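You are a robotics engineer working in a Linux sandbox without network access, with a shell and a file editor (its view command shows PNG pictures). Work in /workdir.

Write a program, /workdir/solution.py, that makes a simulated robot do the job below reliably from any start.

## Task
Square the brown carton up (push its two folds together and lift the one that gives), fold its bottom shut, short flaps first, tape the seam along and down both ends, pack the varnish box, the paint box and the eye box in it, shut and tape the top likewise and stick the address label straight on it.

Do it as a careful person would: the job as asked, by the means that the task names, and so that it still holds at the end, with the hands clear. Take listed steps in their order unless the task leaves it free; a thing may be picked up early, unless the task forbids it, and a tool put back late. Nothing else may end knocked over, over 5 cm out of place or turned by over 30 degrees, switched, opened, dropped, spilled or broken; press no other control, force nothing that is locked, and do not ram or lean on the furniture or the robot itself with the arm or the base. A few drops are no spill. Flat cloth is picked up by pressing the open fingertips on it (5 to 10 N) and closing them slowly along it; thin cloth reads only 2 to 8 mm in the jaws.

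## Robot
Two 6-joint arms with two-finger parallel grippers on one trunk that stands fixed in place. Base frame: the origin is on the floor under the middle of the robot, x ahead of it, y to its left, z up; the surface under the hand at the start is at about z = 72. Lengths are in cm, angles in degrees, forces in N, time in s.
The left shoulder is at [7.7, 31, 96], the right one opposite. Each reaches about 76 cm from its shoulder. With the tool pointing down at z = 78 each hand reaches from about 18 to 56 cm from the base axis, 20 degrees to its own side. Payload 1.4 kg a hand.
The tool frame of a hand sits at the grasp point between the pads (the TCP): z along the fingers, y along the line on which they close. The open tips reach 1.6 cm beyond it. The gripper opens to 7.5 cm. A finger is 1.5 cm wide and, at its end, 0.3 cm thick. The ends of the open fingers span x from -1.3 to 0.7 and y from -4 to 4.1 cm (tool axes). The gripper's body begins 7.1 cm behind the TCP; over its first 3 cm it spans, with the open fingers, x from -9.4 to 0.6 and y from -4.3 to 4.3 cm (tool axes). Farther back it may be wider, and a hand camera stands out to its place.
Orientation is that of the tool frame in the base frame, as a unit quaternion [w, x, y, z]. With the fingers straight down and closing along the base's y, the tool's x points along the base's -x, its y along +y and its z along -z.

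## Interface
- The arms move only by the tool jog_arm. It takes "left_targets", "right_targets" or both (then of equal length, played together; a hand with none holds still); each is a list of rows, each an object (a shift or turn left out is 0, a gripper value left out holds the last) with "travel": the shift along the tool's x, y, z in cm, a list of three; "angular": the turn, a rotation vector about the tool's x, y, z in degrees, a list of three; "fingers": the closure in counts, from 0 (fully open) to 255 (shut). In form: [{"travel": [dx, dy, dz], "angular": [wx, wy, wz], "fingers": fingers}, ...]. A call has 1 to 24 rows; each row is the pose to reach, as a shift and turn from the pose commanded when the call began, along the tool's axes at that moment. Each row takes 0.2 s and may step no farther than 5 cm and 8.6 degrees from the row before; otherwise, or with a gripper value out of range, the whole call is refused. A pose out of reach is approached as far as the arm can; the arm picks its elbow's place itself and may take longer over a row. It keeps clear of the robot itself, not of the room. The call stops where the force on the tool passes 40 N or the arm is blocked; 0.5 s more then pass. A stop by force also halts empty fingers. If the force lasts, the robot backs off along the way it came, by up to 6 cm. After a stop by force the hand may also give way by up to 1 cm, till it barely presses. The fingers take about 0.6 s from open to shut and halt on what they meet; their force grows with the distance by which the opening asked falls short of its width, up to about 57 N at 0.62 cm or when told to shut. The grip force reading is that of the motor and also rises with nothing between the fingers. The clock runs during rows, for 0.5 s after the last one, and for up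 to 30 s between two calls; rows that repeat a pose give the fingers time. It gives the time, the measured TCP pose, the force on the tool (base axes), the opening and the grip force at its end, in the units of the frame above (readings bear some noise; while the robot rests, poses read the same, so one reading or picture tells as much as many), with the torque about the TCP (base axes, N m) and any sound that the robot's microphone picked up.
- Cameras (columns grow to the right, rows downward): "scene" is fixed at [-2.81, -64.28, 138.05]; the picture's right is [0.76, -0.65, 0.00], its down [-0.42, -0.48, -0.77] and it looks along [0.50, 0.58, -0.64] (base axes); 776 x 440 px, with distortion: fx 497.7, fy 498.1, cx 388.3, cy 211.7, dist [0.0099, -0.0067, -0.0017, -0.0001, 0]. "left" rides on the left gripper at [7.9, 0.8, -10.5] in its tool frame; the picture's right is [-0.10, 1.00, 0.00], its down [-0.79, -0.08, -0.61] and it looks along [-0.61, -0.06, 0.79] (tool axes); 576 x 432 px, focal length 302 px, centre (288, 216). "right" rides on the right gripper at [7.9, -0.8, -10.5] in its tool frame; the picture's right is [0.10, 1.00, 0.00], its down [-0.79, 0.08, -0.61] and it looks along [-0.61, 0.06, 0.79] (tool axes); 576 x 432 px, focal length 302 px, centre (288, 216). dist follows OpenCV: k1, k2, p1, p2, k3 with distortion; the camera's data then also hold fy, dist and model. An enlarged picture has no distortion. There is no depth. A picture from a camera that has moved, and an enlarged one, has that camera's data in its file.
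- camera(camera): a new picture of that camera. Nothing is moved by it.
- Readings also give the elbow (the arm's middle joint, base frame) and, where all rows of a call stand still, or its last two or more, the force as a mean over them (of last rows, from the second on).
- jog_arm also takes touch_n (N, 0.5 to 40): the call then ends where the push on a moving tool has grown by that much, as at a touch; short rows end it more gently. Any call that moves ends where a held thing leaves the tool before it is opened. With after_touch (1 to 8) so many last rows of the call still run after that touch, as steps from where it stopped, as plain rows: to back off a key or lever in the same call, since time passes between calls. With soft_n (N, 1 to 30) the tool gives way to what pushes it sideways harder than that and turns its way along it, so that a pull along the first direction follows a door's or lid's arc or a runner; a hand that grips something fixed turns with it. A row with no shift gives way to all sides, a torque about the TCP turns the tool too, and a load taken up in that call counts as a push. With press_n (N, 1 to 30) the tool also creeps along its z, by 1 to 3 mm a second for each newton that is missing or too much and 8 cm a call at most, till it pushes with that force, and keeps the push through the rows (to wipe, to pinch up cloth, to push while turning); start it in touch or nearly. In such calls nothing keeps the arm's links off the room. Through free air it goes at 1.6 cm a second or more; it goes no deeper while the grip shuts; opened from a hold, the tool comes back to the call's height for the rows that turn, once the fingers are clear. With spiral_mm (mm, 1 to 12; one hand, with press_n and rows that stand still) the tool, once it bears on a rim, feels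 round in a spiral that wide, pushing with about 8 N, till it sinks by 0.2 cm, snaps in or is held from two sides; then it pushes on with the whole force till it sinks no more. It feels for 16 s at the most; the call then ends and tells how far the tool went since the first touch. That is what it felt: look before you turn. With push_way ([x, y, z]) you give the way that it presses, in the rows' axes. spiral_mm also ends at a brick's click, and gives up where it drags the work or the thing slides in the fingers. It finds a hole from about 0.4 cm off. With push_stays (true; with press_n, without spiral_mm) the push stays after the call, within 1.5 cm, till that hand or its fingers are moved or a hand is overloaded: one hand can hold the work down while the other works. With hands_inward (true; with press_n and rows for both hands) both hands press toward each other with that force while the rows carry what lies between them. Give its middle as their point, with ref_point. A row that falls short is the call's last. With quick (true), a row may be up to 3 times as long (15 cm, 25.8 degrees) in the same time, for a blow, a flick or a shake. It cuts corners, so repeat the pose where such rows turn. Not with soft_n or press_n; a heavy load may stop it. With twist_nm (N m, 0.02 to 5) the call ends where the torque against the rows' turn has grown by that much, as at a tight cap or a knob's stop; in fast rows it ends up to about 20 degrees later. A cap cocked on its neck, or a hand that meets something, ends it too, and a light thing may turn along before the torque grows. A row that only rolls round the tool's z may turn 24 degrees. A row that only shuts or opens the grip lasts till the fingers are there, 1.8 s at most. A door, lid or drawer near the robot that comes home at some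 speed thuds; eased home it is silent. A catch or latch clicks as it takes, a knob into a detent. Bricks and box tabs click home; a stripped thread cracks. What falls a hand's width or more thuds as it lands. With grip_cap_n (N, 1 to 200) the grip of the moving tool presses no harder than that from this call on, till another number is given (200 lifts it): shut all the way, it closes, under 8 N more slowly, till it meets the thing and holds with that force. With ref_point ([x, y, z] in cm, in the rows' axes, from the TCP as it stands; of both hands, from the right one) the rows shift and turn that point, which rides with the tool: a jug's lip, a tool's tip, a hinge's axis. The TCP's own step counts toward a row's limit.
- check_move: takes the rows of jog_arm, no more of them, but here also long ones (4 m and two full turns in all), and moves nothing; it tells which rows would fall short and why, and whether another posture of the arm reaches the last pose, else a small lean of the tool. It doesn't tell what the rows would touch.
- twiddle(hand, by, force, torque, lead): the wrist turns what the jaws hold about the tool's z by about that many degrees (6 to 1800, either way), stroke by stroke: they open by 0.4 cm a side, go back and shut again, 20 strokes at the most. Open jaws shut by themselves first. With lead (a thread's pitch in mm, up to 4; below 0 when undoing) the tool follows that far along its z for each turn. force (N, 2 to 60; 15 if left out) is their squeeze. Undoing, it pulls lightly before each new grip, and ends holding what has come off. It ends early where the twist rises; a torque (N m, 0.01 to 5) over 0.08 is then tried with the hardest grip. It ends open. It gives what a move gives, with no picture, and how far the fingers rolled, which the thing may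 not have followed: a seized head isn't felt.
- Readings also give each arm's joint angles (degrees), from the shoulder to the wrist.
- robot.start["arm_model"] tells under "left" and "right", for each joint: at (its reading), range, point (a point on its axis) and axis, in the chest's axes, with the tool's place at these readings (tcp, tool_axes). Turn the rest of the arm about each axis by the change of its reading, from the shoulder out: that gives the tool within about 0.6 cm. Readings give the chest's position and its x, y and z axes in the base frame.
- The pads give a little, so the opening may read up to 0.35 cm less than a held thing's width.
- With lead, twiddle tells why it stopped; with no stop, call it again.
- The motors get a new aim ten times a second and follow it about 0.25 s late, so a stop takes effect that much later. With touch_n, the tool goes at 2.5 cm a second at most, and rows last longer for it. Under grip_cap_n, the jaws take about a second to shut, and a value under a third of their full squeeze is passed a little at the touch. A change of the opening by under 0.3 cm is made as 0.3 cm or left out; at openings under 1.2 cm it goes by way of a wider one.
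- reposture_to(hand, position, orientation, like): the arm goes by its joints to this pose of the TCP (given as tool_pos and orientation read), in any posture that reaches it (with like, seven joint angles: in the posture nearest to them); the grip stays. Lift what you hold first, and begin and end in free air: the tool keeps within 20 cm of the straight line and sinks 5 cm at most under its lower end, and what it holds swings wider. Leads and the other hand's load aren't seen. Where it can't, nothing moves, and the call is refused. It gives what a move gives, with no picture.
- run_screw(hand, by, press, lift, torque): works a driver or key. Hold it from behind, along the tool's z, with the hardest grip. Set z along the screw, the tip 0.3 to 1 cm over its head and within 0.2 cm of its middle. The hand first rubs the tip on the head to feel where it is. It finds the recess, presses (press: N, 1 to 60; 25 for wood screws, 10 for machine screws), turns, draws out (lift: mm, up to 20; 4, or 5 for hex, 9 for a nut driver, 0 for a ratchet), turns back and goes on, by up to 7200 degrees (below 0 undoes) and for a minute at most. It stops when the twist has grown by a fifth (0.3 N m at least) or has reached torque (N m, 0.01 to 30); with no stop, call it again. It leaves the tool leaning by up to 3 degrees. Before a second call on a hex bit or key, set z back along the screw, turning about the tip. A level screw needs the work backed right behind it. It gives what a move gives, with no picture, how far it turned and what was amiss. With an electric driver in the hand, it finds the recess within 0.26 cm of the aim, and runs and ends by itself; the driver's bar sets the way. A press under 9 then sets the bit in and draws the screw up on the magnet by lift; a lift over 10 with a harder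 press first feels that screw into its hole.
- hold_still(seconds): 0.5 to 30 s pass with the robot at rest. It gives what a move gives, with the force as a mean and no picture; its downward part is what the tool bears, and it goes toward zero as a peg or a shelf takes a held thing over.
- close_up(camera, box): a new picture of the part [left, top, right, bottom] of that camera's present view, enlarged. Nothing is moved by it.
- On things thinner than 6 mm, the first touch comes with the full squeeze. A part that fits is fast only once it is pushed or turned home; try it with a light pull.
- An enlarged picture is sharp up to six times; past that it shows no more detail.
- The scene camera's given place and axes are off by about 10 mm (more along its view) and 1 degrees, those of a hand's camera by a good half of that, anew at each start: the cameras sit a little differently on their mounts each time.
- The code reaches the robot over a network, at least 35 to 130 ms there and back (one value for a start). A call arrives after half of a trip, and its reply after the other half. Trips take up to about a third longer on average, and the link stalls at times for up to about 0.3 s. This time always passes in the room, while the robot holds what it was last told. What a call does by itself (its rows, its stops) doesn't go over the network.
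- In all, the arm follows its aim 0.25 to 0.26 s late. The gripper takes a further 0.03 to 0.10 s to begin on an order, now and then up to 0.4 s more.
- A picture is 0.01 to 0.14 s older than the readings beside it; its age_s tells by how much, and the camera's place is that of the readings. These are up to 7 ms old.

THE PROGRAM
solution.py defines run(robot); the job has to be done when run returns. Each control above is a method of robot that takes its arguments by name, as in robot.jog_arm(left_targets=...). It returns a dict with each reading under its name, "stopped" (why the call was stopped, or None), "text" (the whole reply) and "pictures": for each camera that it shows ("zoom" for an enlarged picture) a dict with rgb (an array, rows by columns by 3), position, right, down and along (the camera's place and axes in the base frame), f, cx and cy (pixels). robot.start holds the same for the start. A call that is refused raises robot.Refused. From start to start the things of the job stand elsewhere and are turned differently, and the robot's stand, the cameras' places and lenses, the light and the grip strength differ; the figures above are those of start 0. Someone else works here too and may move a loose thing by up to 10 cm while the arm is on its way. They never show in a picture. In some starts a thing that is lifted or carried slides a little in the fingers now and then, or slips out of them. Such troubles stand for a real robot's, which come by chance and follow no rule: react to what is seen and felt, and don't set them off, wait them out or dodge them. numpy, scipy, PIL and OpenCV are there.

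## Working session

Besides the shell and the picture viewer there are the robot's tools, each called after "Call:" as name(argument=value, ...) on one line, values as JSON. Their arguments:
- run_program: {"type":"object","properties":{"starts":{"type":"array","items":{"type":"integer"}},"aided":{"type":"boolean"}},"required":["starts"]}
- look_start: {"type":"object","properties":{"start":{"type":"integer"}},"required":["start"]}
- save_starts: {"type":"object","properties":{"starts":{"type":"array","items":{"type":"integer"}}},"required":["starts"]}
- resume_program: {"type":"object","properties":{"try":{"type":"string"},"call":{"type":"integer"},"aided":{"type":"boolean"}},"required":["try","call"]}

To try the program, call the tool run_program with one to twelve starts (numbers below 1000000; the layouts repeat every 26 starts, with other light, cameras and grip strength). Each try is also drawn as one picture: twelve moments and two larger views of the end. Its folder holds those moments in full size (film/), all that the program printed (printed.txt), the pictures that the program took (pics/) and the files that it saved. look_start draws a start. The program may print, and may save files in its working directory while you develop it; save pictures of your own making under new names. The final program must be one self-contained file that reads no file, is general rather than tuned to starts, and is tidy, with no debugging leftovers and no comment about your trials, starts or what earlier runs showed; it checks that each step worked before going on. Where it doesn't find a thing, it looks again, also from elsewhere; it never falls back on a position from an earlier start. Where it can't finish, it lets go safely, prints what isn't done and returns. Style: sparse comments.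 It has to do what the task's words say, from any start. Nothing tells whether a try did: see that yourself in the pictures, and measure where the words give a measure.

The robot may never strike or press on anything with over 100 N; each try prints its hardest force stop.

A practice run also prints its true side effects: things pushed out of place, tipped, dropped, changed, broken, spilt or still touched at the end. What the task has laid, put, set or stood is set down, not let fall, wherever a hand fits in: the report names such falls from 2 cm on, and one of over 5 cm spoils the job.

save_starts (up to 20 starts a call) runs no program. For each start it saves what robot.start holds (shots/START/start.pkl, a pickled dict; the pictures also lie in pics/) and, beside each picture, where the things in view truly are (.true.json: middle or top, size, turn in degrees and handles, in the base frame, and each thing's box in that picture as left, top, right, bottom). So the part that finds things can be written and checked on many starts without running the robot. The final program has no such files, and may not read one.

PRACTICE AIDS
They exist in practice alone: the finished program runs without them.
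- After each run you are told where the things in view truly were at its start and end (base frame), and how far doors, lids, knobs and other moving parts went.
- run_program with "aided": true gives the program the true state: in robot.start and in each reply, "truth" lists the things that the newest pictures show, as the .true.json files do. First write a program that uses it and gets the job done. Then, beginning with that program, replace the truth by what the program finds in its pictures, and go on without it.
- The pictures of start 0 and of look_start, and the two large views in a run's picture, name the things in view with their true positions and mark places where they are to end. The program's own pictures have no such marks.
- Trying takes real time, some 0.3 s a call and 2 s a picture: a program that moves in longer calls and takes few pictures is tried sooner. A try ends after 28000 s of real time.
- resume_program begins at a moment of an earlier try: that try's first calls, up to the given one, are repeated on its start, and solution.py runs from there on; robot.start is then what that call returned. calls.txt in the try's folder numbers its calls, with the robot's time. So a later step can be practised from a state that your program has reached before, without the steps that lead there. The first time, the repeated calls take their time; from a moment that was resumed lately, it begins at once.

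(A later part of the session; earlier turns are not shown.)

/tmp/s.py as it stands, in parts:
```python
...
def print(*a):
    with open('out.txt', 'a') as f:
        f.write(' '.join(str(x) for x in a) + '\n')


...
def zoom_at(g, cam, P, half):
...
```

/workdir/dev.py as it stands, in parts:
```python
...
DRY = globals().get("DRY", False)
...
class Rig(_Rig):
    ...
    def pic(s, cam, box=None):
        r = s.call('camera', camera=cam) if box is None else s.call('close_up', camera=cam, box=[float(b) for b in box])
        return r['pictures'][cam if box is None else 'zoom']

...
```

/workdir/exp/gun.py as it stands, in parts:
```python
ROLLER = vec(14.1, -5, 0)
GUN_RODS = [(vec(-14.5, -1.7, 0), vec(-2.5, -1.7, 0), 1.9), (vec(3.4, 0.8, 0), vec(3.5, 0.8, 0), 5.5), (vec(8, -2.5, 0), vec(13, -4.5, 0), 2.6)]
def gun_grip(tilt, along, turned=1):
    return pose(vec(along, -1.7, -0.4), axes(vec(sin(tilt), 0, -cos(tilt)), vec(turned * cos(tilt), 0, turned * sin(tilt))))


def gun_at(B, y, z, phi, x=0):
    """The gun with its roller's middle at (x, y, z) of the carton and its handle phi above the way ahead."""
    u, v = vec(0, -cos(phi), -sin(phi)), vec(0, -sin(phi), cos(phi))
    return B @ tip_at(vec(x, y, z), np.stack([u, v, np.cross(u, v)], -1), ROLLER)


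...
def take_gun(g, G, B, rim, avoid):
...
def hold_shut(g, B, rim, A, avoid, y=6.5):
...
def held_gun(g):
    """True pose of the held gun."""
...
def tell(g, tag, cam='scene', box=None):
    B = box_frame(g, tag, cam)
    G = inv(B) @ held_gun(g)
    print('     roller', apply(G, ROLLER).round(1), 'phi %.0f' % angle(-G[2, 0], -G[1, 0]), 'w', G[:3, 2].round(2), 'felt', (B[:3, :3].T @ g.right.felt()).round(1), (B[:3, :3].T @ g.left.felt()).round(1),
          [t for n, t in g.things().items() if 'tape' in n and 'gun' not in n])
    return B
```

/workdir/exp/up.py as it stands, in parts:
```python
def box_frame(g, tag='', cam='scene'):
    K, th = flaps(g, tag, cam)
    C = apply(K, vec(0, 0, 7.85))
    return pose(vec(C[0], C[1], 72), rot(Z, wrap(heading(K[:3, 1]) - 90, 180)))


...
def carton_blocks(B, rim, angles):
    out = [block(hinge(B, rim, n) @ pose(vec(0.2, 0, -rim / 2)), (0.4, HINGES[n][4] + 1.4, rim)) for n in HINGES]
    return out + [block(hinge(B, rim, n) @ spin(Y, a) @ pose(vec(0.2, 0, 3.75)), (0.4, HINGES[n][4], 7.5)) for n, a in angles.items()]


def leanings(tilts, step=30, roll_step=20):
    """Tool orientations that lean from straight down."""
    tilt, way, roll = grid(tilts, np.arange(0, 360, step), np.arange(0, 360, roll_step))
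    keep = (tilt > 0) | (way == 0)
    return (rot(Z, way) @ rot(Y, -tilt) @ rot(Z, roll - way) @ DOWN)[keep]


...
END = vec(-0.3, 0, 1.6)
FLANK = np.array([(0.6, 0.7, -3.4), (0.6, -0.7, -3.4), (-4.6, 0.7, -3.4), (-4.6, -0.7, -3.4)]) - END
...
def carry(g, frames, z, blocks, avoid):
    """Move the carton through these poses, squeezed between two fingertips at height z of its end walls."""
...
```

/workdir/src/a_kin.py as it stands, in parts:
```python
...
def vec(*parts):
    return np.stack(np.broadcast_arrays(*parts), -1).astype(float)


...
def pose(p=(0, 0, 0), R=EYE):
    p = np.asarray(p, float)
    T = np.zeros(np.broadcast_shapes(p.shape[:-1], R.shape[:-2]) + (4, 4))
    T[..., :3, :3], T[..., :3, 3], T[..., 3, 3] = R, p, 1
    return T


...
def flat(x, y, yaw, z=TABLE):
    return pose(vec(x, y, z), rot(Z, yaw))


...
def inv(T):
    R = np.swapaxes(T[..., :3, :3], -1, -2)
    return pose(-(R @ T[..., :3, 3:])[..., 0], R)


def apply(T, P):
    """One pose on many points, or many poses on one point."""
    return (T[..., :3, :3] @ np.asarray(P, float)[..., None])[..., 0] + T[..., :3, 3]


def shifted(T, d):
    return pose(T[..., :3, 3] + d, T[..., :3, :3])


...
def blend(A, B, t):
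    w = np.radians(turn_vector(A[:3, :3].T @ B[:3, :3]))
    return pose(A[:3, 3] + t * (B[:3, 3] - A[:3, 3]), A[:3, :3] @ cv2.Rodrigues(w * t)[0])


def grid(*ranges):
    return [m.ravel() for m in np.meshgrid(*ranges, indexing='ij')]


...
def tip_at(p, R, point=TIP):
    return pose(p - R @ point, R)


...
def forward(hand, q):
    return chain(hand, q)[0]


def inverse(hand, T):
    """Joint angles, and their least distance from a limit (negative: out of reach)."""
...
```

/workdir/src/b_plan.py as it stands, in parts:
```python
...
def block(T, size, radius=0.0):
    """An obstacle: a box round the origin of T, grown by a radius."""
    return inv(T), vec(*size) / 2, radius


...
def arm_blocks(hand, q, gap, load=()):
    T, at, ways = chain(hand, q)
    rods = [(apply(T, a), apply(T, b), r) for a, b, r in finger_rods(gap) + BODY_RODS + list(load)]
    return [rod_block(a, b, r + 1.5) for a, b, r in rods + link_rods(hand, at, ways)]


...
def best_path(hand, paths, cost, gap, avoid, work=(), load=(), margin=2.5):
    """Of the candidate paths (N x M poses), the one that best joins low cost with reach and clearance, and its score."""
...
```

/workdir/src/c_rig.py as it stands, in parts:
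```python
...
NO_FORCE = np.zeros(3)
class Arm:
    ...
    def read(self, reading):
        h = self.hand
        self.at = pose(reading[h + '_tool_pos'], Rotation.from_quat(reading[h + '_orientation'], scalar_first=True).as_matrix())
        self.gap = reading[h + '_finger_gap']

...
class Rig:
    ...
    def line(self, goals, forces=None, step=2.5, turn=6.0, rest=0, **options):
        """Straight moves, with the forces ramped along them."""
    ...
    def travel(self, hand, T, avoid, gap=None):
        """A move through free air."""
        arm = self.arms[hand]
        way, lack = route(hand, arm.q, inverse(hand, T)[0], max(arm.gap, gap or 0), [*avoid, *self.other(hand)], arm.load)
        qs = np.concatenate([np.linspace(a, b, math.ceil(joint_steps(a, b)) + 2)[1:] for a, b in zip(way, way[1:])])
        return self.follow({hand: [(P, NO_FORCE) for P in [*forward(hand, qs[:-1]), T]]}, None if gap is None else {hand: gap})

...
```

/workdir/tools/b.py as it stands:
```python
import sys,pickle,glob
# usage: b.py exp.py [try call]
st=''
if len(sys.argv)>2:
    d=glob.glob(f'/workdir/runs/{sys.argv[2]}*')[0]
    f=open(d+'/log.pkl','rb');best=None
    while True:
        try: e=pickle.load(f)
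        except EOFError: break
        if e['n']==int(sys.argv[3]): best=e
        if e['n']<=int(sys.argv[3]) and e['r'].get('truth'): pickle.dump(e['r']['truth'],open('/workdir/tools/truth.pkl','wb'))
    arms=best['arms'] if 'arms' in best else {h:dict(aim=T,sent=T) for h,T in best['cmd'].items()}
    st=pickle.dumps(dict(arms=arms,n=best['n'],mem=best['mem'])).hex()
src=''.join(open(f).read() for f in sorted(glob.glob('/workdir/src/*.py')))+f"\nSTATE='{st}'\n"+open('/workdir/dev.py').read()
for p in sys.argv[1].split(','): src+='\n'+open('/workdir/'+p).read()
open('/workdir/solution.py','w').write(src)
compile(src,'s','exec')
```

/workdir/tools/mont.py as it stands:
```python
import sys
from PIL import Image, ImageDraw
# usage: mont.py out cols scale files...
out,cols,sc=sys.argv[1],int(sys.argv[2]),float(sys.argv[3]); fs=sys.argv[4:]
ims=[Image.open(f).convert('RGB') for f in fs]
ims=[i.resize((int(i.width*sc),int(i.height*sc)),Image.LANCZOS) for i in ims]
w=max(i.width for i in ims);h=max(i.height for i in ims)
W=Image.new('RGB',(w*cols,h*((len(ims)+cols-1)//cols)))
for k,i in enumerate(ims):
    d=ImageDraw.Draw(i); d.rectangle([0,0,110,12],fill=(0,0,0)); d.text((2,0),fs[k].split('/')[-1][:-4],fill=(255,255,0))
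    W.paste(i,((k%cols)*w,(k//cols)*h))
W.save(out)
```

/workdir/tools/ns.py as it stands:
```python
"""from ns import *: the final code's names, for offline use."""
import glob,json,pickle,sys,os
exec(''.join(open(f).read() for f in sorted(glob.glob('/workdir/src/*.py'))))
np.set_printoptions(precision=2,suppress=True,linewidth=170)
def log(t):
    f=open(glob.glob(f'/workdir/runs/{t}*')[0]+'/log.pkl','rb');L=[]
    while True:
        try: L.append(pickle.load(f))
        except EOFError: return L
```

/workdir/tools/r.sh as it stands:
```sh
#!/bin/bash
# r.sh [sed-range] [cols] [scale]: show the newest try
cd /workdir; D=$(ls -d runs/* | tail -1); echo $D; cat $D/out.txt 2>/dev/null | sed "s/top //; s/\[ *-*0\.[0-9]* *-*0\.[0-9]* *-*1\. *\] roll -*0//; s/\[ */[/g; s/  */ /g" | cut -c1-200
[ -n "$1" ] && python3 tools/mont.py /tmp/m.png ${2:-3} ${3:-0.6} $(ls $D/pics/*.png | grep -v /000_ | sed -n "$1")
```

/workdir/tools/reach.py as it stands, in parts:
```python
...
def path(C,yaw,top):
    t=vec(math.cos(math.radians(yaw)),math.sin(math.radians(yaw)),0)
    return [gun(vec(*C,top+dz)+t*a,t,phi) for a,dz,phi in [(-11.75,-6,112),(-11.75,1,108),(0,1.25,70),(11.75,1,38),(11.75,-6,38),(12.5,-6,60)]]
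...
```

View /tmp/m.png

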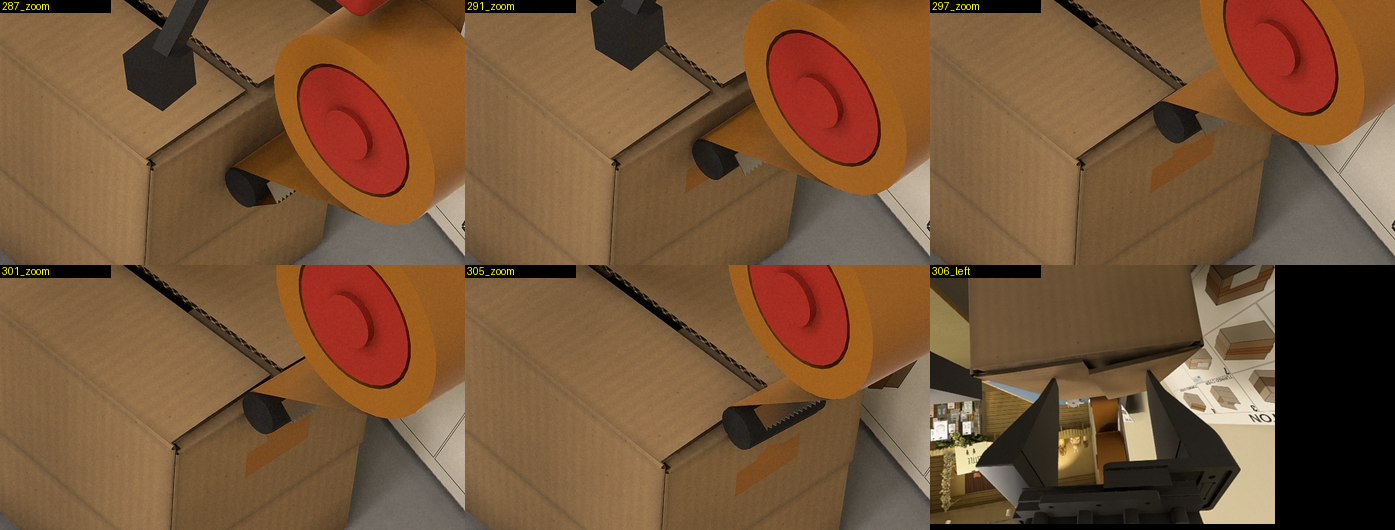

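```bash
cd /workdir; D=runs/050_start30; python3 tools/mont.py /tmp/m.png 2 1.0 $D/pics/291_zoom.png $D/pics/297_zoom.png $D/pics/287_zoom.png $D/pics/305_zoom.png
```

```text
(no output)
```

View /tmp/m.png

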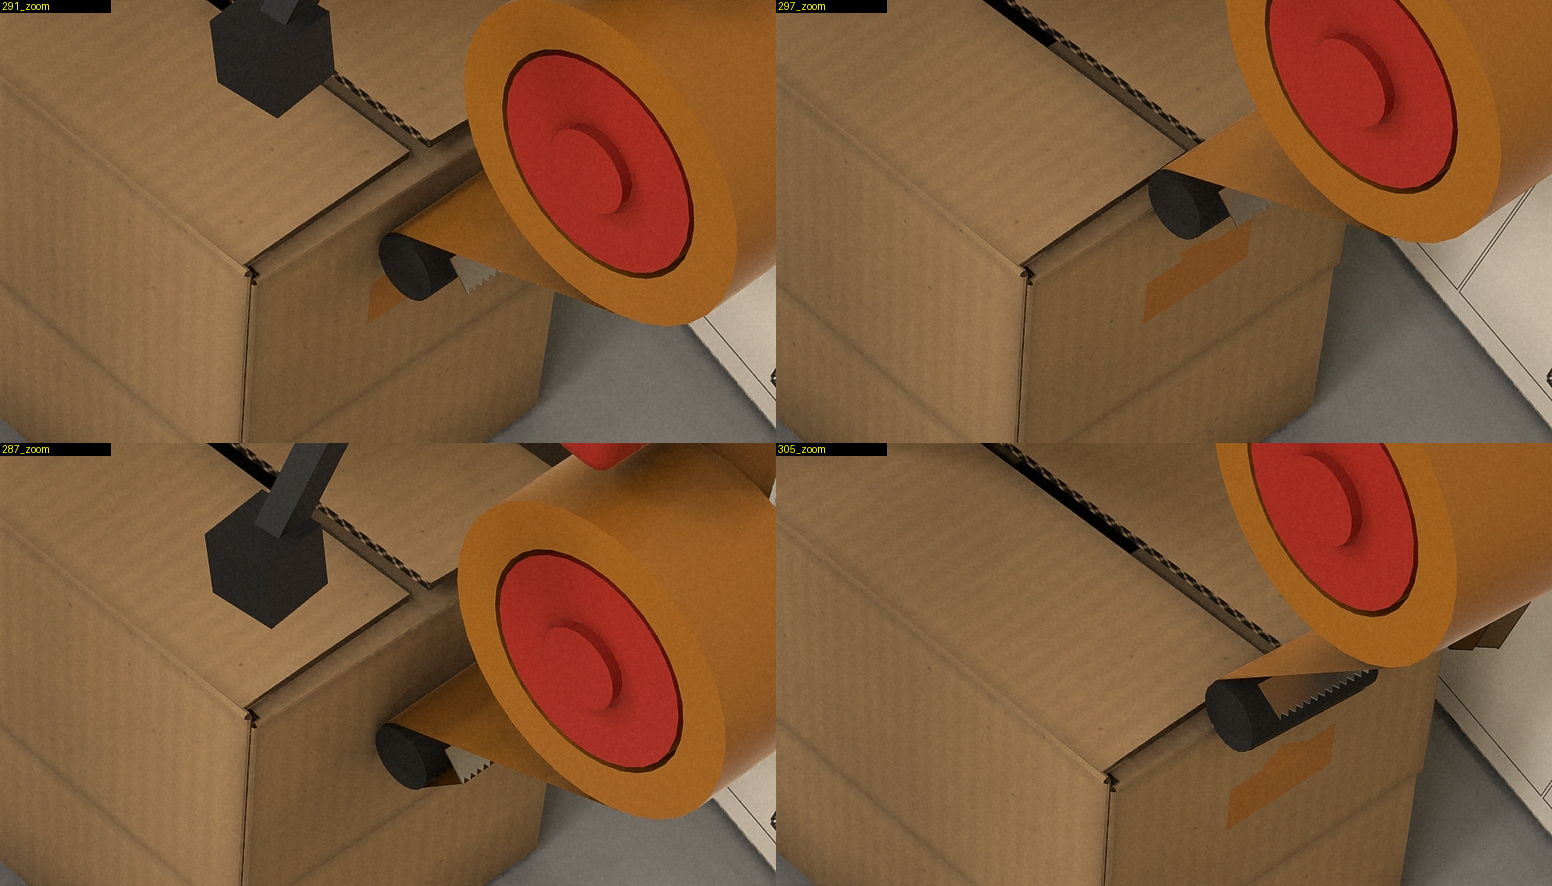

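```bash
cd /workdir; cat >> exp/gun.py <<'E'


def plan_steady(g, B, rim, avoid):
    Rs = leanings(np.arange(16, 73, 8), 20, 30)
    i, x, y = grid(np.arange(len(Rs)), (-5.6, 5.6), (-7, -3, 1))
    paths = np.stack([tip_at(apply(B, vec(x, y, rim + z)), Rs[i], END) for z in (4, 0.3)], 1)
    low = (FLANK @ np.swapaxes(Rs, 1, 2))[..., 2].min(1)[i]
    j, score = best_path('left', paths, (np.maximum(1 - low, 0) * 3) ** 2 + (Rs[i, 2, 2] + 1) * 2, 0, avoid, carton_blocks(B, rim, dict(near=90, far=90)), margin=1.5)
    print('steady', score, x[j], y[j], Rs[i[j]][:, 2], Rs[i[j]][:, 0])
    return paths[j]
E
cat > exp/e2.py <<'E'
@guarded
def run(g):
    rim = 17.6
    A = dict(near=47, far=38, left=90, right=90)
    avoid = [block(flat(69.2, -22, 0, 85.3), (19.3, 42, 26.5))]
    B = box_frame(g, 'moved')
    blocks = avoid + carton_blocks(B, rim, A)
    take_gun(g, flat(40.1, -54.9, 8, 74.9), B, rim, blocks)
    hold_shut(g, B @ pose(vec(-0.5, 0, 0)), rim, A, avoid)
    g.line({'left': g.left.aim}, {'left': -7 * Z}, gaps={'left': 3.2}, rest=3, grip_cap_n=200)
    g.line({'left': g.left.aim}, {'left': -15 * Z}, rest=1)
    g.travel('right', gun_at(B, -16, rim - 4, 95) @ g.mem['grip'], blocks)
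    g.line({'right': g.right.aim}, rest=1)
    B = tell(g, 'start')
    Q = B[:3, :3]
    H = inv(held_gun(g)) @ g.right.at
    g.mem['grip'] = H
    g.right.point = apply(inv(H), ROLLER)
    at = lambda y, z, phi: gun_at(B, y, rim + z, phi, -0.3) @ H
    go = lambda y, z, phi, F=NO_FORCE, **k: g.line({'right': at(y, z, phi)}, {'right': Q @ F}, **k)
    look = lambda y: zoom_at(g, 'scene', apply(B, vec(0, y, 15)), 75)
    go(-14, -5, 95, rest=1)
    go(-12.3, -5, 95, vec(0, 5, 0), step=0.7, rest=2); tell(g, 'press')
    go(-12.3, -0.5, 95, vec(0, 5, 2), step=0.4); tell(g, 'up'); look(-11)
    go(-11.6, 1.5, 95, vec(0, 3, 1), step=0.4); tell(g, 'corner')
    go(-9.8, 1.8, 95, vec(0, 2, -1), step=0.4); tell(g, 'over'); look(-9)
    go(-9, 1.6, 92, vec(0, 4, -8), step=0.4)
    go(-3, 1.6, 88, vec(0, 4, -8), step=0.6, rest=1); tell(g, 'top'); look(-7)
    rest = [at(-3, 1.6, 88), at(4, 1.6, 65), at(11, 1.6, 46), at(12.4, -5, 46), at(13, -5, 62)]
    sweep = sum((arm_blocks('right', inverse('right', T)[0], 2.2, g.right.load) for T in rest), [])
    plan = plan_steady(g, B, rim, avoid + sweep)
    g.mem['plan'] = plan
    g.line({'left': shifted(g.left.aim, 4 * Z + 2 * Q[:, 1])}, step=1.2); tell(g, 'let go'); look(0)
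E
python3 tools/b.py exp/up.py,exp/gun.py,exp/e2.py 048 220 && python3 tools/dry.py 30 v | grep -v "^[0-9]\|roller"
```

```text
gun 1.271459341063689 30.0 -7.5 [ 6.  6. 62. 56. 55. 12. 23. 37.]
hold 0.0 45 0 90 [ 0.18 -0.68 -0.71] [-0.18  0.68 -0.71]
steady 22.339522077447707 -5.6 -3 [ 0.9   0.   -0.44] [0. 1. 0.]
calls 37 rows 172
```

Call:
resume_program(try="048_start30", call=220, aided=true)

```text
start 30: the program ran to its end; ended at 319 s after 37 calls; force stops 0; side effects: order gun is still touched; picture: runs/051_start30/film.png
truly, at the start (base frame, cm): brown carton middle [38.8, -14.5, 72.2], turned -90.0 degrees; varnish box middle [31.3, 28.8, 74.1], turned 90.0 degrees; brown carton inside top [34.3, -14.5, 79.8], turned -90.0 degrees; paint box middle [27.0, 3.2, 73.6], turned -145.0 degrees; eye box middle [27.3, 19.8, 73.4], turned -170.0 degrees; address label middle [50.3, 12.0, 79.5], turned -90.0 degrees; brown carton left wall middle [38.8, -11.5, 72.8], turned to 2.0 degrees (shut 90.0, open 0.0); brown carton left bottom flap middle [30.3, -11.5, 72.8], turned to 0.0 degrees (shut 90.0, open 0.0); brown carton front bottom flap middle [29.9, -14.5, 72.2], turned to 0.0 degrees (shut 90.0, open 0.0); brown carton left top flap middle [47.3, -11.5, 72.8], turned to 0.0 degrees (shut 90.0, open 0.0); brown carton front top flap middle [47.7, -14.5, 72.2], turned to 0.0 degrees (shut 90.0, open 0.0); label feeder middle [52.9, 12.0, 75.7], turned -90.0 degrees; brown carton back wall middle [38.8, -29.5, 73.1], turned to 178.0 degrees (shut 90.0, open 0.0); brown carton back bottom flap middle [29.9, -29.5, 73.1], turned to 0.0 degrees (shut 90.0, open 0.0); brown carton back top flap middle [47.7, -29.5, 73.1],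 turned to 0.0 degrees (shut 90.0, open 0.0); brown carton right wall middle [38.8, -32.5, 72.4], turned to 2.0 degrees (shut 90.0, open 0.0)
truly, at the end (base frame, cm): brown carton middle [35.0, -16.5, 84.6], turned -75.0 degrees; varnish box middle [31.3, 28.8, 74.1], turned 90.0 degrees; brown carton inside top [42.4, -14.6, 89.1], turned -75.0 degrees; paint box middle [27.8, 0.9, 73.6], turned -155.0 degrees; eye box middle [27.3, 19.8, 73.4], turned -170.0 degrees; address label middle [50.3, 12.0, 79.5], turned -90.0 degrees; brown carton left bottom flap middle [40.6, -8.2, 89.1], turned to 93.3 degrees (shut 90.0, open 0.0); brown carton left wall middle [39.8, -4.5, 84.6], turned to 87.5 degrees (shut 90.0, open 0.0); brown carton front bottom flap middle [38.7, -15.5, 89.7], turned to 90.4 degrees (shut 90.0, open 0.0); red tape gun middle [41.7, -17.3, 104.4], turned 117.0 degrees; brown carton back bottom flap middle [46.3, -14.2, 89.8], turned to 88.4 degrees (shut 90.0, open 0.0); brown carton back wall middle [50.0, -13.2, 84.6], turned to 92.5 degrees (shut 90.0, open 0.0); brown carton right bottom flap middle [44.4, -21.5, 89.2], turned to 91.1 degrees (shut 90.0, open 0.0); brown carton left top flap middle [39.8, -4.5, 76.2], turned to -0.1 degrees (shut 90.0, open 0.0); brown carton front top flap middle [35.0, -16.5, 75.8], turned to -0.1 degrees (shut 90.0, open 0.0); brown carton right wall middle [45.2, -25.2, 84.6], turned to 87.5 degrees (shut 90.0, open 0.0)
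truly, parts that move: brown carton left wall turns from 90 (shut) to 0 (open) degrees: 2 at the start, 2 to 87.5 on the way, 87.5 at the end; brown carton left bottom flap turns from 90 (shut) to 0 (open) degrees: 0 at the start, 0 to 93.3 on the way, 93.3 at the end; brown carton front bottom flap turns from 90 (shut) to 0 (open) degrees: 0 at the start, 0 to 90.4 on the way, 90.4 at the end; brown carton left top flap turns from 90 (shut) to 0 (open) degrees: 0 at the start, -0.1 to 0 on the way, -0.1 at the end; brown carton front top flap turns from 90 (shut) to 0 (open) degrees: 0 at the start, -0.3 to 1.9 on the way, -0.1 at the end; brown carton back wall turns from 90 (shut) to 0 (open) degrees: 178 at the start, 92.5 to 178 on the way, 92.5 at the end; brown carton back bottom flap turns from 90 (shut) to 0 (open) degrees: 0 at the start, 0 to 88.4 on the way, 88.4 at the end; brown carton back top flap turns from 90 (shut) to 0 (open) degrees: 0 at the start, 0 to 0 on the way, 0 at the end
```

```bash
cd /workdir; tools/r.sh; D=$(ls -d runs/* | tail -1); python3 tools/mont.py /tmp/m.png 2 0.9 $(ls $D/pics/*zoom*.png | tail -4)
```

```text
runs/051_start30
221 moved C [42.4 -14.5 84.6] hd 15 th 87.4 Bb=38 Bf=47 Bl=93 Br=88
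gun 1.271459341063689 30.0 -7.5 [6. 6. 62. 56. 55. 11. 23. 37.]
hold 0.0 45 0 90 [0.18 -0.68 -0.71] [-0.18 0.68 -0.71]
235 start C [42.2 -14.6 84.6] hd 15 th 87.5 Bb=88 Bf=90 Bl=93 Br=91 Tf=2
 roller [3.7 -16.5 14.6] phi 94 w [-0.99 -0.01 -0.16] felt [0.4 0.2 -1. ] [-0.7 -0.6 -14.9] []
238 press C [42.2 -14.6 84.6] hd 15 th 87.5 Bb=88 Bf=90 Bl=93 Br=91 Tf=2
 roller [0.2 -12.5 12.7] phi 95 w [-1. 0.01 -0.02] felt [0.9 5.1 -1.9] [-0.7 -0.6 -15. ] []
240 up C [42.2 -14.5 84.7] hd 15 th 87.5 Bb=88 Bf=90 Bl=93 Br=91 Tf=2
 roller [1.1 -12.1 18.4] phi 95 w [-1. -0.01 -0.05] felt [1.4 4.9 -2.3] [-0.8 0.2 -14.5] []
244 corner C [42.3 -14.6 84.6] hd 15 th 87.5 Bb=88 Bf=90 Bl=93 Br=91
 roller [-0.5 -7.4 19.8] phi 100 w [-1. -0.01 -0. ] felt [0.9 0.8 -1.2] [-0.7 0.7 -14.3] []
246 over C [42.3 -14.6 84.6] hd 15 th 87.5 Bb=88 Bf=90 Bl=93 Br=91
 roller [-0.9 -6.6 19.3] phi 99 w [-1. -0.02 0. ] felt [0.5 0.2 -1.6] [-0.8 0.7 -14.2] []
251 C [42.4 -14.5 84.6] hd 15 top th 87.5 Bb=88 Bf=90 Bl=93 Br=91
 roller [-2. 4. 19.1] phi 97 w [-1. -0.05 0.02] felt [1. 1.1 -8.5] [-0.7 1.2 -13.9] []
steady 64.89051362729589 -5.6 1 [0.89 -0.33 -0.31] [0.39 0.91 0.17]
255 let go C [42.4 -14.5 84.6] hd 15 th 87.5 Bb=88 Bf=90 Bl=93 Br=91
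 roller [-2. 4.3 19.1] phi 98 w [-1. -0.04 0.02] felt [1. 1. -8.5] [-0.5 0.6 1. ] []
```

View /tmp/m.png

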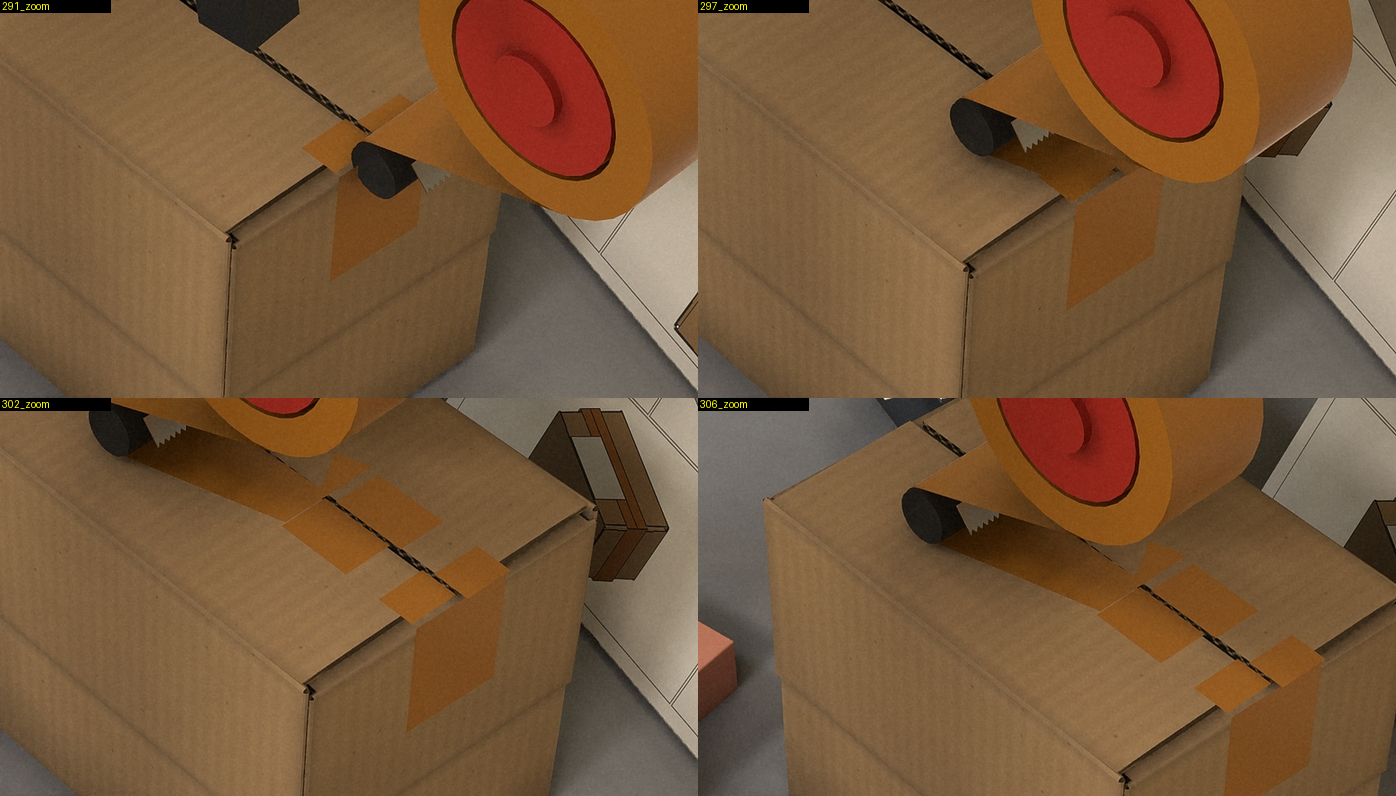

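```bash
cd /workdir
python3 - <<'E'
import sys; sys.path.insert(0,'tools')
from ns import *
B=flat(42.3,-14.6,15)
for e in log('051'):
    if e['n'] in (235,238,240,244,246,251,255):
        a=e['arms']['right']; p=a['point']
        if e['n']==235: p=[x for x in log('051') if x['n']==238][0]['arms']['right']['point']
        print(e['n'],'read',apply(inv(B),apply(a['at'],p)),'aim',apply(inv(B),apply(a['aim'],p)),inverse('right',a['at'])[0].round(1),(inverse('right',a['at'])[0]-inverse('right',a['aim'])[0]).round(1))
print(p)
E
```

```text
235 read [  3.56 -16.52  14.57] aim [  3.12 -16.38  14.1 ] [-16.3  -2.8 104.2  22.6  61.1 -12.6] [ 0.1  0.1 -0.7 -0.1  0.1  0.2]
238 read [ -0.26 -12.15  13.09] aim [ -0.44 -12.31  12.6 ] [ -9.2  -2.8 101.8  32.3  68.3 -10.8] [-0.1 -0.  -0.8  0.5 -0.6 -0.1]
240 read [  0.64 -11.62  18.69] aim [ -0.44 -12.31  17.1 ] [-9.  -1.5 88.8 42.2 67.6 -9.7] [ 0.1 -0.2 -1.9  0.2 -1.3  1. ]
244 read [-0.87 -7.65 20.11] aim [ -0.44 -11.61  19.1 ] [-7.1 -0.7 84.6 48.4 66.  -6.7] [ 0.9 -0.1 -0.9  2.  -3.8  3.1]
246 read [-1.32 -6.92 19.62] aim [-0.43 -9.81 19.4 ] [-4.4 -1.9 86.1 48.1 69.2 -5.8] [ 0.5  0.  -0.2  1.8 -3.   1.9]
251 read [-2.33  2.42 19.14] aim [-0.4  -3.01 19.2 ] [17.4 -6.3 90.1 46.6 87.   5. ] [ 1.  -0.3  0.3  2.  -6.1  4.6]
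255 read [-2.37  2.54 19.16] aim [-0.4  -3.01 19.2 ] [17.4 -6.2 90.  46.8 87.   5.3] [ 1.1 -0.2  0.2  2.2 -6.1  4.9]
[16.91  2.94 12.83]
```

```bash
cd /workdir; cat > /tmp/a.py <<'E'
import sys,time; sys.path.insert(0,'tools')
from ns import *
exec(open('exp/up.py').read()); exec(open('exp/gun.py').read())
def steady(B,rim,avoid):
    Rs = leanings(np.arange(16, 73, 8), 20, 30)
    i, x, y = grid(np.arange(len(Rs)), (-5.6, 5.6), (-6, 0,6))
    paths = np.stack([tip_at(apply(B, vec(x, y, rim + z)), Rs[i], END) for z in (3, 0.3)], 1)
    low = (FLANK @ np.swapaxes(Rs, 1, 2))[..., 2].min(1)[i]
    j, score = best_path('left', paths, (np.maximum(1 - low, 0) * 3) ** 2 + (Rs[i, 2, 2] + 1) * 2, 0, avoid, carton_blocks(B, rim, dict(near=90, far=90)), margin=1.5)
    return score,x[j],y[j]
for tilt,along in ((25,-6),):
  H=gun_grip(tilt,along); load=[(apply(inv(H), a), apply(inv(H), b), r) for a, b, r in GUN_RODS]
  for rim in (17.6,10.4):
   for cx,cy in ((40,-10),(40,-18),(40,-26),(46,-12),(46,-20)):
    row=[]
    for hd in (0,15,30,45,60):
        B=flat(cx,cy,hd)
        P=np.array([gun_at(B, y, rim + z, phi)@H for y, z, phi in ((0, 1.3, 80), (6,1.3,62),(12, 1, 46), (12, -5, 46), (13, -5, 62))])
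        q,room=inverse('right',P)
        if room.min()<3: row.append('%d:---'%hd); continue
        sweep=sum((arm_blocks('right',k,2.2,load) for k in q),[])
        row.append('%d:%.0f(%.0f,%.0f)'%(hd,*steady(B,rim,sweep+[block(flat(cx+31, -22, 0, 85.3), (19.3, 42, 26.5))])))
    print(rim,cx,cy,' '.join(row),flush=True)
E
time python3 /tmp/a.py
```

```text
17.6 40 -10 0:--- 15:59(-6,6) 30:9(6,6) 45:1(6,0) 60:1(6,0)
17.6 40 -18 0:10(-6,0) 15:36(-6,0) 30:3(6,6) 45:1(6,0) 60:1(6,6)
17.6 40 -26 0:3(-6,-6) 15:22(6,6) 30:3(6,6) 45:1(6,6) 60:1(6,6)
17.6 46 -12 0:--- 15:28(-6,-6) 30:15(6,6) 45:1(6,6) 60:1(6,6)
17.6 46 -20 0:5(-6,6) 15:24(-6,-6) 30:3(6,6) 45:1(6,6) 60:1(6,6)
10.4 40 -10 0:--- 15:71(-6,0) 30:6(6,6) 45:1(6,6) 60:1(6,0)
10.4 40 -18 0:11(-6,-6) 15:33(6,6) 30:3(6,6) 45:1(6,0) 60:1(6,0)
10.4 40 -26 0:5(-6,-6) 15:22(6,6) 30:3(6,6) 45:1(6,6) 60:---
10.4 46 -12 0:--- 15:53(-6,-6) 30:9(6,6) 45:1(6,6) 60:1(6,6)
10.4 46 -20 0:2(-6,0) 15:26(-6,0) 30:3(6,6) 45:1(6,6) 60:1(6,6)
real	0m10.396s
user	0m10.347s
sys	0m0.148s
```

```bash
cd /workdir
cat > exp/e2.py <<'E'
@guarded
def run(g):
    rim = 17.6
    A = dict(near=47, far=38, left=90, right=90)
    avoid = [block(flat(72, -22, 0, 85.3), (14, 42, 26.5)), block(flat(69.2, -22, 0, 76), (19.3, 42, 8))]
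    B = box_frame(g, 'free')
    B1 = flat(40, -15, 38)
    carry(g, [shifted(blend(B, B1, t), Z * min(0.8, 6 * t, 6 - 6 * t)) for t in np.linspace(0, 1, 15)], 14, carton_blocks(B, rim, A), avoid)
    B = B1 if DRY else box_frame(g, 'moved')
    blocks = avoid + carton_blocks(B, rim, A)
    take_gun(g, flat(40.1, -54.9, 8, 74.9), B, rim, blocks)
    hold_shut(g, B @ pose(vec(-0.5, 0, 0)), rim, A, avoid)
    g.line({'left': g.left.aim}, {'left': -7 * Z}, gaps={'left': 3.2}, rest=3, grip_cap_n=200)
    g.line({'left': g.left.aim}, {'left': -15 * Z}, rest=1)
    g.travel('right', gun_at(B, -16, rim - 4, 95) @ g.mem['grip'], blocks)
    g.line({'right': g.right.aim}, rest=1)
    B = B1 if DRY else tell(g, 'start')
    Q = B[:3, :3]
    H = inv(held_gun(g)) @ g.right.at
    g.mem['grip'] = H
    g.right.point = apply(inv(H), ROLLER)
    off = np.zeros(3)
    at = lambda y, z, phi: shifted(gun_at(B, y, rim + z, phi) @ H, Q @ off)

    def go(y, z, phi, F=NO_FORCE, free=(1, 1, 1), step=0.6, **k):
        g.line({'right': at(y, z, phi)}, {'right': Q @ F}, step=step, turn=4, **k)
        off[:] += 0.7 * vec(*free) * (vec(0, y, rim + z) - apply(inv(B), g.right.tip))
    look = lambda y: zoom_at(g, 'scene', apply(B, vec(0, y, 15)), 85)
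    go(-14, -5, 95)
    go(-12.3, -5, 95, vec(0, 5, 0), (1, 0, 1), rest=1); tell(g, 'press')
    go(-12.3, -2.7, 95, vec(0, 5, 0.5), (1, 0, 1))
    go(-12.3, -0.6, 95, vec(0, 5, 0.5), (1, 0, 1)); tell(g, 'up')
    go(-12.2, 0, 95, vec(0, 1, 0), (1, 0, 0))
    go(-11.8, 1.8, 95, vec(0, 0.5, 0), (1, 0, 1)); tell(g, 'corner')
    go(-10, 1.8, 95, vec(0, 0.5, -1), (1, 1, 0)); tell(g, 'over')
    for y in (-9.5, -7, -4.5, -2):
        go(y, 1.5, 95, vec(0, 0.8, -8), (1, 1, 0))
    tell(g, 'top'); look(-7)
    rest = [at(-2, 1.6, 95), at(4, 1.6, 70), at(11, 1.6, 46), at(12.4, -5, 46), at(13, -5, 62)]
    sweep = sum((arm_blocks('right', inverse('right', T)[0], 2.2, g.right.load) for T in rest), [])
    plan = plan_steady(g, B, rim, avoid + sweep)
    g.line({'left': shifted(g.left.aim, 3 * Z + 2 * Q[:, 1])}, step=1.2)
    g.left.point = END
    g.travel('left', plan[0], avoid + carton_blocks(B, rim, dict(near=90, far=90)), gap=0)
    g.line({'left': plan[1]}, {'left': -15 * Z}, step=1); tell(g, 'steady')
    for y, phi in ((0.5, 86), (3, 76), (5.5, 66), (8, 56), (10, 47)):
        go(y, 1.5, phi, vec(0, 0.8, -8), (1, 1, 0))
    tell(g, 'end'); look(3)
    go(10.5, 1.5, 46, vec(0, 0, -1), (1, 1, 0))
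    go(12.4, 1, 46, NO_FORCE, (1, 1, 0))
    go(12.4, -0.6, 46, NO_FORCE, (1, 0, 1)); tell(g, 'round')
    go(12.3, -0.6, 46, vec(0, -5, 0), (1, 0, 1))
    go(12.3, -2.8, 46, vec(0, -5, -0.5), (1, 0, 1))
    go(12.3, -5, 46, vec(0, -5, -0.5), (1, 0, 1)); tell(g, 'down'); g.pic('left')
    go(12.5, -5, 62, vec(0, -5, 0), (1, 0, 1)); tell(g, 'cut'); g.pic('left')
    go(16, -5, 62); tell(g, 'away'); g.pic('left')
    go(18, 6, 70, step=1.5); tell(g, 'away'); g.pic('left'); look(0)
E
python3 tools/b.py exp/up.py,exp/gun.py,exp/e2.py 047 210 && python3 tools/dry.py 30 v | grep -v "^[0-9]\|roller"
```

```text
carry left 0.0007861317662504323 [-0.12 -0.71 -0.69] [-0.99  0.05  0.12]
carry right 0.12021870267992306 [ 0.71  0.6  -0.37] [-0.7   0.64 -0.32]
gun 1.271459341063689 30.0 -7.5 [ 6.  6. 44. 43. 59. 29. 29. 48.]
hold 0.0 45 0 90 [ 0.44 -0.56 -0.71] [-0.44  0.56 -0.71]
steady 1.1232577064218452 5.6 1 [-0.16 -0.89 -0.44] [-0.57  0.44 -0.69]
calls 74 rows 382
```

Call:
resume_program(try="047_start30", call=210, aided=true)

```text
start 30: the program ran to its end; ended at 361 s after 77 calls; force stops 0; side effects: order carton back bottom is still touched; order gun is still touched; picture: runs/052_start30/film.png
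truly, at the start (base frame, cm): brown carton middle [38.8, -14.5, 72.2], turned -90.0 degrees; varnish box middle [31.3, 28.8, 74.1], turned 90.0 degrees; brown carton inside top [34.3, -14.5, 79.8], turned -90.0 degrees; paint box middle [27.0, 3.2, 73.6], turned -145.0 degrees; eye box middle [27.3, 19.8, 73.4], turned -170.0 degrees; address label middle [50.3, 12.0, 79.5], turned -90.0 degrees; brown carton left wall middle [38.8, -11.5, 72.8], turned to 2.0 degrees (shut 90.0, open 0.0); brown carton left bottom flap middle [30.3, -11.5, 72.8], turned to 0.0 degrees (shut 90.0, open 0.0); brown carton front bottom flap middle [29.9, -14.5, 72.2], turned to 0.0 degrees (shut 90.0, open 0.0); brown carton left top flap middle [47.3, -11.5, 72.8], turned to 0.0 degrees (shut 90.0, open 0.0); brown carton front top flap middle [47.7, -14.5, 72.2], turned to 0.0 degrees (shut 90.0, open 0.0); label feeder middle [52.9, 12.0, 75.7], turned -90.0 degrees; brown carton back wall middle [38.8, -29.5, 73.1], turned to 178.0 degrees (shut 90.0, open 0.0); brown carton back bottom flap middle [29.9, -29.5, 73.1], turned to 0.0 degrees (shut 90.0, open 0.0); brown carton back top flap middle [47.7, -29.5, 73.1], turned to 0.0 degrees (shut 90.0, open 0.0); brown carton right wall middle [38.8, -32.5, 72.4], turned to 2.0 degrees (shut 90.0, open 0.0)
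truly, at the end (base frame, cm): brown carton middle [34.1, -19.6, 84.6], turned -53.0 degrees; varnish box middle [31.3, 28.8, 74.1], turned 90.0 degrees; brown carton inside top [40.2, -15.1, 89.1], turned -53.0 degrees; paint box middle [26.3, -0.4, 73.6], turned -172.0 degrees; eye box middle [27.3, 19.8, 73.4], turned -170.0 degrees; address label middle [50.3, 12.0, 79.5], turned -90.0 degrees; brown carton back bottom flap middle [43.7, -13.3, 89.7], turned to 90.3 degrees (shut 90.0, open 0.0); brown carton back wall middle [46.8, -11.0, 84.6], turned to 92.5 degrees (shut 90.0, open 0.0); brown carton left bottom flap middle [36.2, -9.9, 89.1], turned to 93.3 degrees (shut 90.0, open 0.0); brown carton front bottom flap middle [37.1, -17.4, 89.7], turned to 90.4 degrees (shut 90.0, open 0.0); red tape gun middle [28.2, 1.8, 109.0], turned -53.0 degrees; brown carton right bottom flap middle [44.6, -20.7, 89.3], turned to 90.6 degrees (shut 90.0, open 0.0); brown carton left wall middle [34.1, -6.7, 84.6], turned to 87.5 degrees (shut 90.0, open 0.0); brown carton back top flap middle [46.8, -11.0, 75.8], turned to 0.0 degrees (shut 90.0, open 0.0); brown carton right wall middle [46.8, -23.9, 84.6], turned to 87.5 degrees (shut 90.0, open 0.0); brown carton left top flap middle [34.0, -6.7, 76.2], turned to -0.1 degrees (shut 90.0, open 0.0)
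truly, parts that move: brown carton left wall turns from 90 (shut) to 0 (open) degrees: 2 at the start, 2 to 87.5 on the way, 87.5 at the end; brown carton left bottom flap turns from 90 (shut) to 0 (open) degrees: 0 at the start, 0 to 94 on the way, 93.3 at the end; brown carton front bottom flap turns from 90 (shut) to 0 (open) degrees: 0 at the start, 0 to 90.4 on the way, 90.4 at the end; brown carton left top flap turns from 90 (shut) to 0 (open) degrees: 0 at the start, -0.1 to 0 on the way, -0.1 at the end; brown carton front top flap turns from 90 (shut) to 0 (open) degrees: 0 at the start, -0.3 to 1 on the way, 0.7 at the end; brown carton back wall turns from 90 (shut) to 0 (open) degrees: 178 at the start, 92.2 to 178 on the way, 92.5 at the end; brown carton back bottom flap turns from 90 (shut) to 0 (open) degrees: 0 at the start, 0 to 90.3 on the way, 90.3 at the end; brown carton back top flap turns from 90 (shut) to 0 (open) degrees: 0 at the start, 0 to 1.3 on the way, 0 at the end
```

```bash
cd /workdir; tools/r.sh | sed 's/\[\]$//'; D=$(ls -d runs/* | tail -1); python3 tools/mont.py /tmp/m.png 3 0.6 $(ls $D/pics/*zoom*.png | tail -3) $(ls $D/pics/*left*.png | tail -4) $(ls $D/pics/*scene*.png | tail -4 | head -2)
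```

```text
runs/052_start30
211 free C [41.8 -6.9 84.6] hd -11 th 87.8 Bb=38 Bf=47 Bl=93 Br=88
carry left 0.0007861317662504323 [-0.12 -0.71 -0.69] [-0.99 0.05 0.12]
carry right 0.12021870267992306 [0.71 0.6 -0.37] [-0.7 0.64 -0.32]
221 moved C [40. -14.6 84.6] hd 36 th 87.4 Bb=38 Bf=47 Bl=93 Br=88
gun 1.271459341063689 30.0 -7.5 [6. 6. 46. 46. 59. 28. 28. 46.]
hold 0.0 45 0 90 [0.41 -0.58 -0.71] [-0.41 0.58 -0.71]
237 start C [40.2 -14.9 84.6] hd 36 th 87.5 Bb=89 Bf=90 Bl=93 Br=91
 roller [2.1 -16.1 13.2] phi 93 w [-0.99 -0. -0.1 ] felt [0.5 -0. -0.7] [-0.7 -1.3 -15.9] 
240 press C [40.2 -15. 84.6] hd 36 th 87.5 Bb=89 Bf=90 Bl=93 Br=91
 roller [0.2 -12.6 12.7] phi 94 w [-1. -0.02 -0.02] felt [0.3 4.8 -1.6] [-0.8 -1.4 -15.9] 
243 up C [40.2 -15. 84.6] hd 36 th 87.5 Bb=89 Bf=90 Bl=93 Br=91
 roller [0. -12.5 16.4] phi 94 w [-1. 0.01 -0.01] felt [-0.3 4.7 0.1] [-0.7 -1.4 -16. ] 
246 corner C [40.2 -15. 84.6] hd 36 th 87.5 Bb=89 Bf=90 Bl=93 Br=91
 roller [-0.2 -11.6 19. ] phi 95 w [-1. -0. -0.] felt [0.4 0.5 -0.6] [-0.7 -1.2 -15.9] 
248 over C [40.2 -15. 84.6] hd 36 th 87.5 Bb=89 Bf=90 Bl=93 Br=91
 roller [0.4 -9.1 19.3] phi 96 w [-1. 0.02 -0.01] felt [0. 0.2 -1.6] [-0.6 -1.3 -15.9] 
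253 C [40.2 -15. 84.6] hd 36 top th 87.5 Bb=90 Bf=90 Bl=94 Br=91
 roller [0.8 -1.2 19.1] phi 95 w [-1. 0.02 -0.02] felt [-0.1 1. -8. ] [-0.6 -1.1 -15.8] 
steady 2.9172067295212747 5.6 1 [-0.16 -0.89 -0.44] [-0.9 0.31 -0.31]
259 steady C [40.1 -15. 84.6] hd 36 th 87.5 Bb=90 Bf=90 Bl=94 Br=91
 roller [0.8 -1.2 19.1] phi 95 w [-1. 0.01 -0.02] felt [-0. 1. -8.1] [-1.6 -3.5 -15.6] 
265 end C [40.1 -15. 84.6] hd 36 th 87.5 Bb=90 Bf=90 Bl=94 Br=91
 roller [-0.3 16.7 12.6] phi 60 w [-1. -0. 0.05] felt [0.3 -0.3 -1.3] [-1.3 -2.5 -16.1] 
271 round C [40.1 -15. 84.6] hd 36 th 87.5 Bb=90 Bf=90 Bl=94 Br=91
 roller [-0.4 14.3 14.8] phi 51 w [-1. 0.07 0. ] felt [0.7 -0.3 -0.7] [-1.3 -2.5 -16.1] 
275 down C [40.2 -15. 84.6] hd 37 th 87.5 Bb=90 Bf=90 Bl=93 Br=91
 roller [-0.5 12.1 10.1] phi 47 w [-1. 0.1 0. ] felt [0.6 -4.9 -3.3] [-1.3 -2.4 -16.2] 
278 cut C [40.3 -15. 84.6] hd 37 th 87.5 Bb=90 Bf=90 Bl=93 Br=91
 roller [2. 13.8 11.3] phi 65 w [-1. 0.07 -0.05] felt [0.4 -4.9 -5. ] [-1.3 -2.3 -16.2] 
281 away C [40.2 -15. 84.6] hd 37 th 87.5 Bb=90 Bf=90 Bl=93 Br=91
 roller [-0.1 18.6 9.1] phi 67 w [-1. 0.04 0. ] felt [0.1 0. -0.7] [-1.3 -2.6 -16.2] 
284 away C [40.2 -15. 84.6] hd 37 th 87.5 Bb=90 Bf=90 Bl=93 Br=91
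 roller [0.6 21.9 22.1] phi 75 w [-1. 0.04 -0.02] felt [0.1 0.1 -1.1] [-1.3 -2.6 -16.2] 
```

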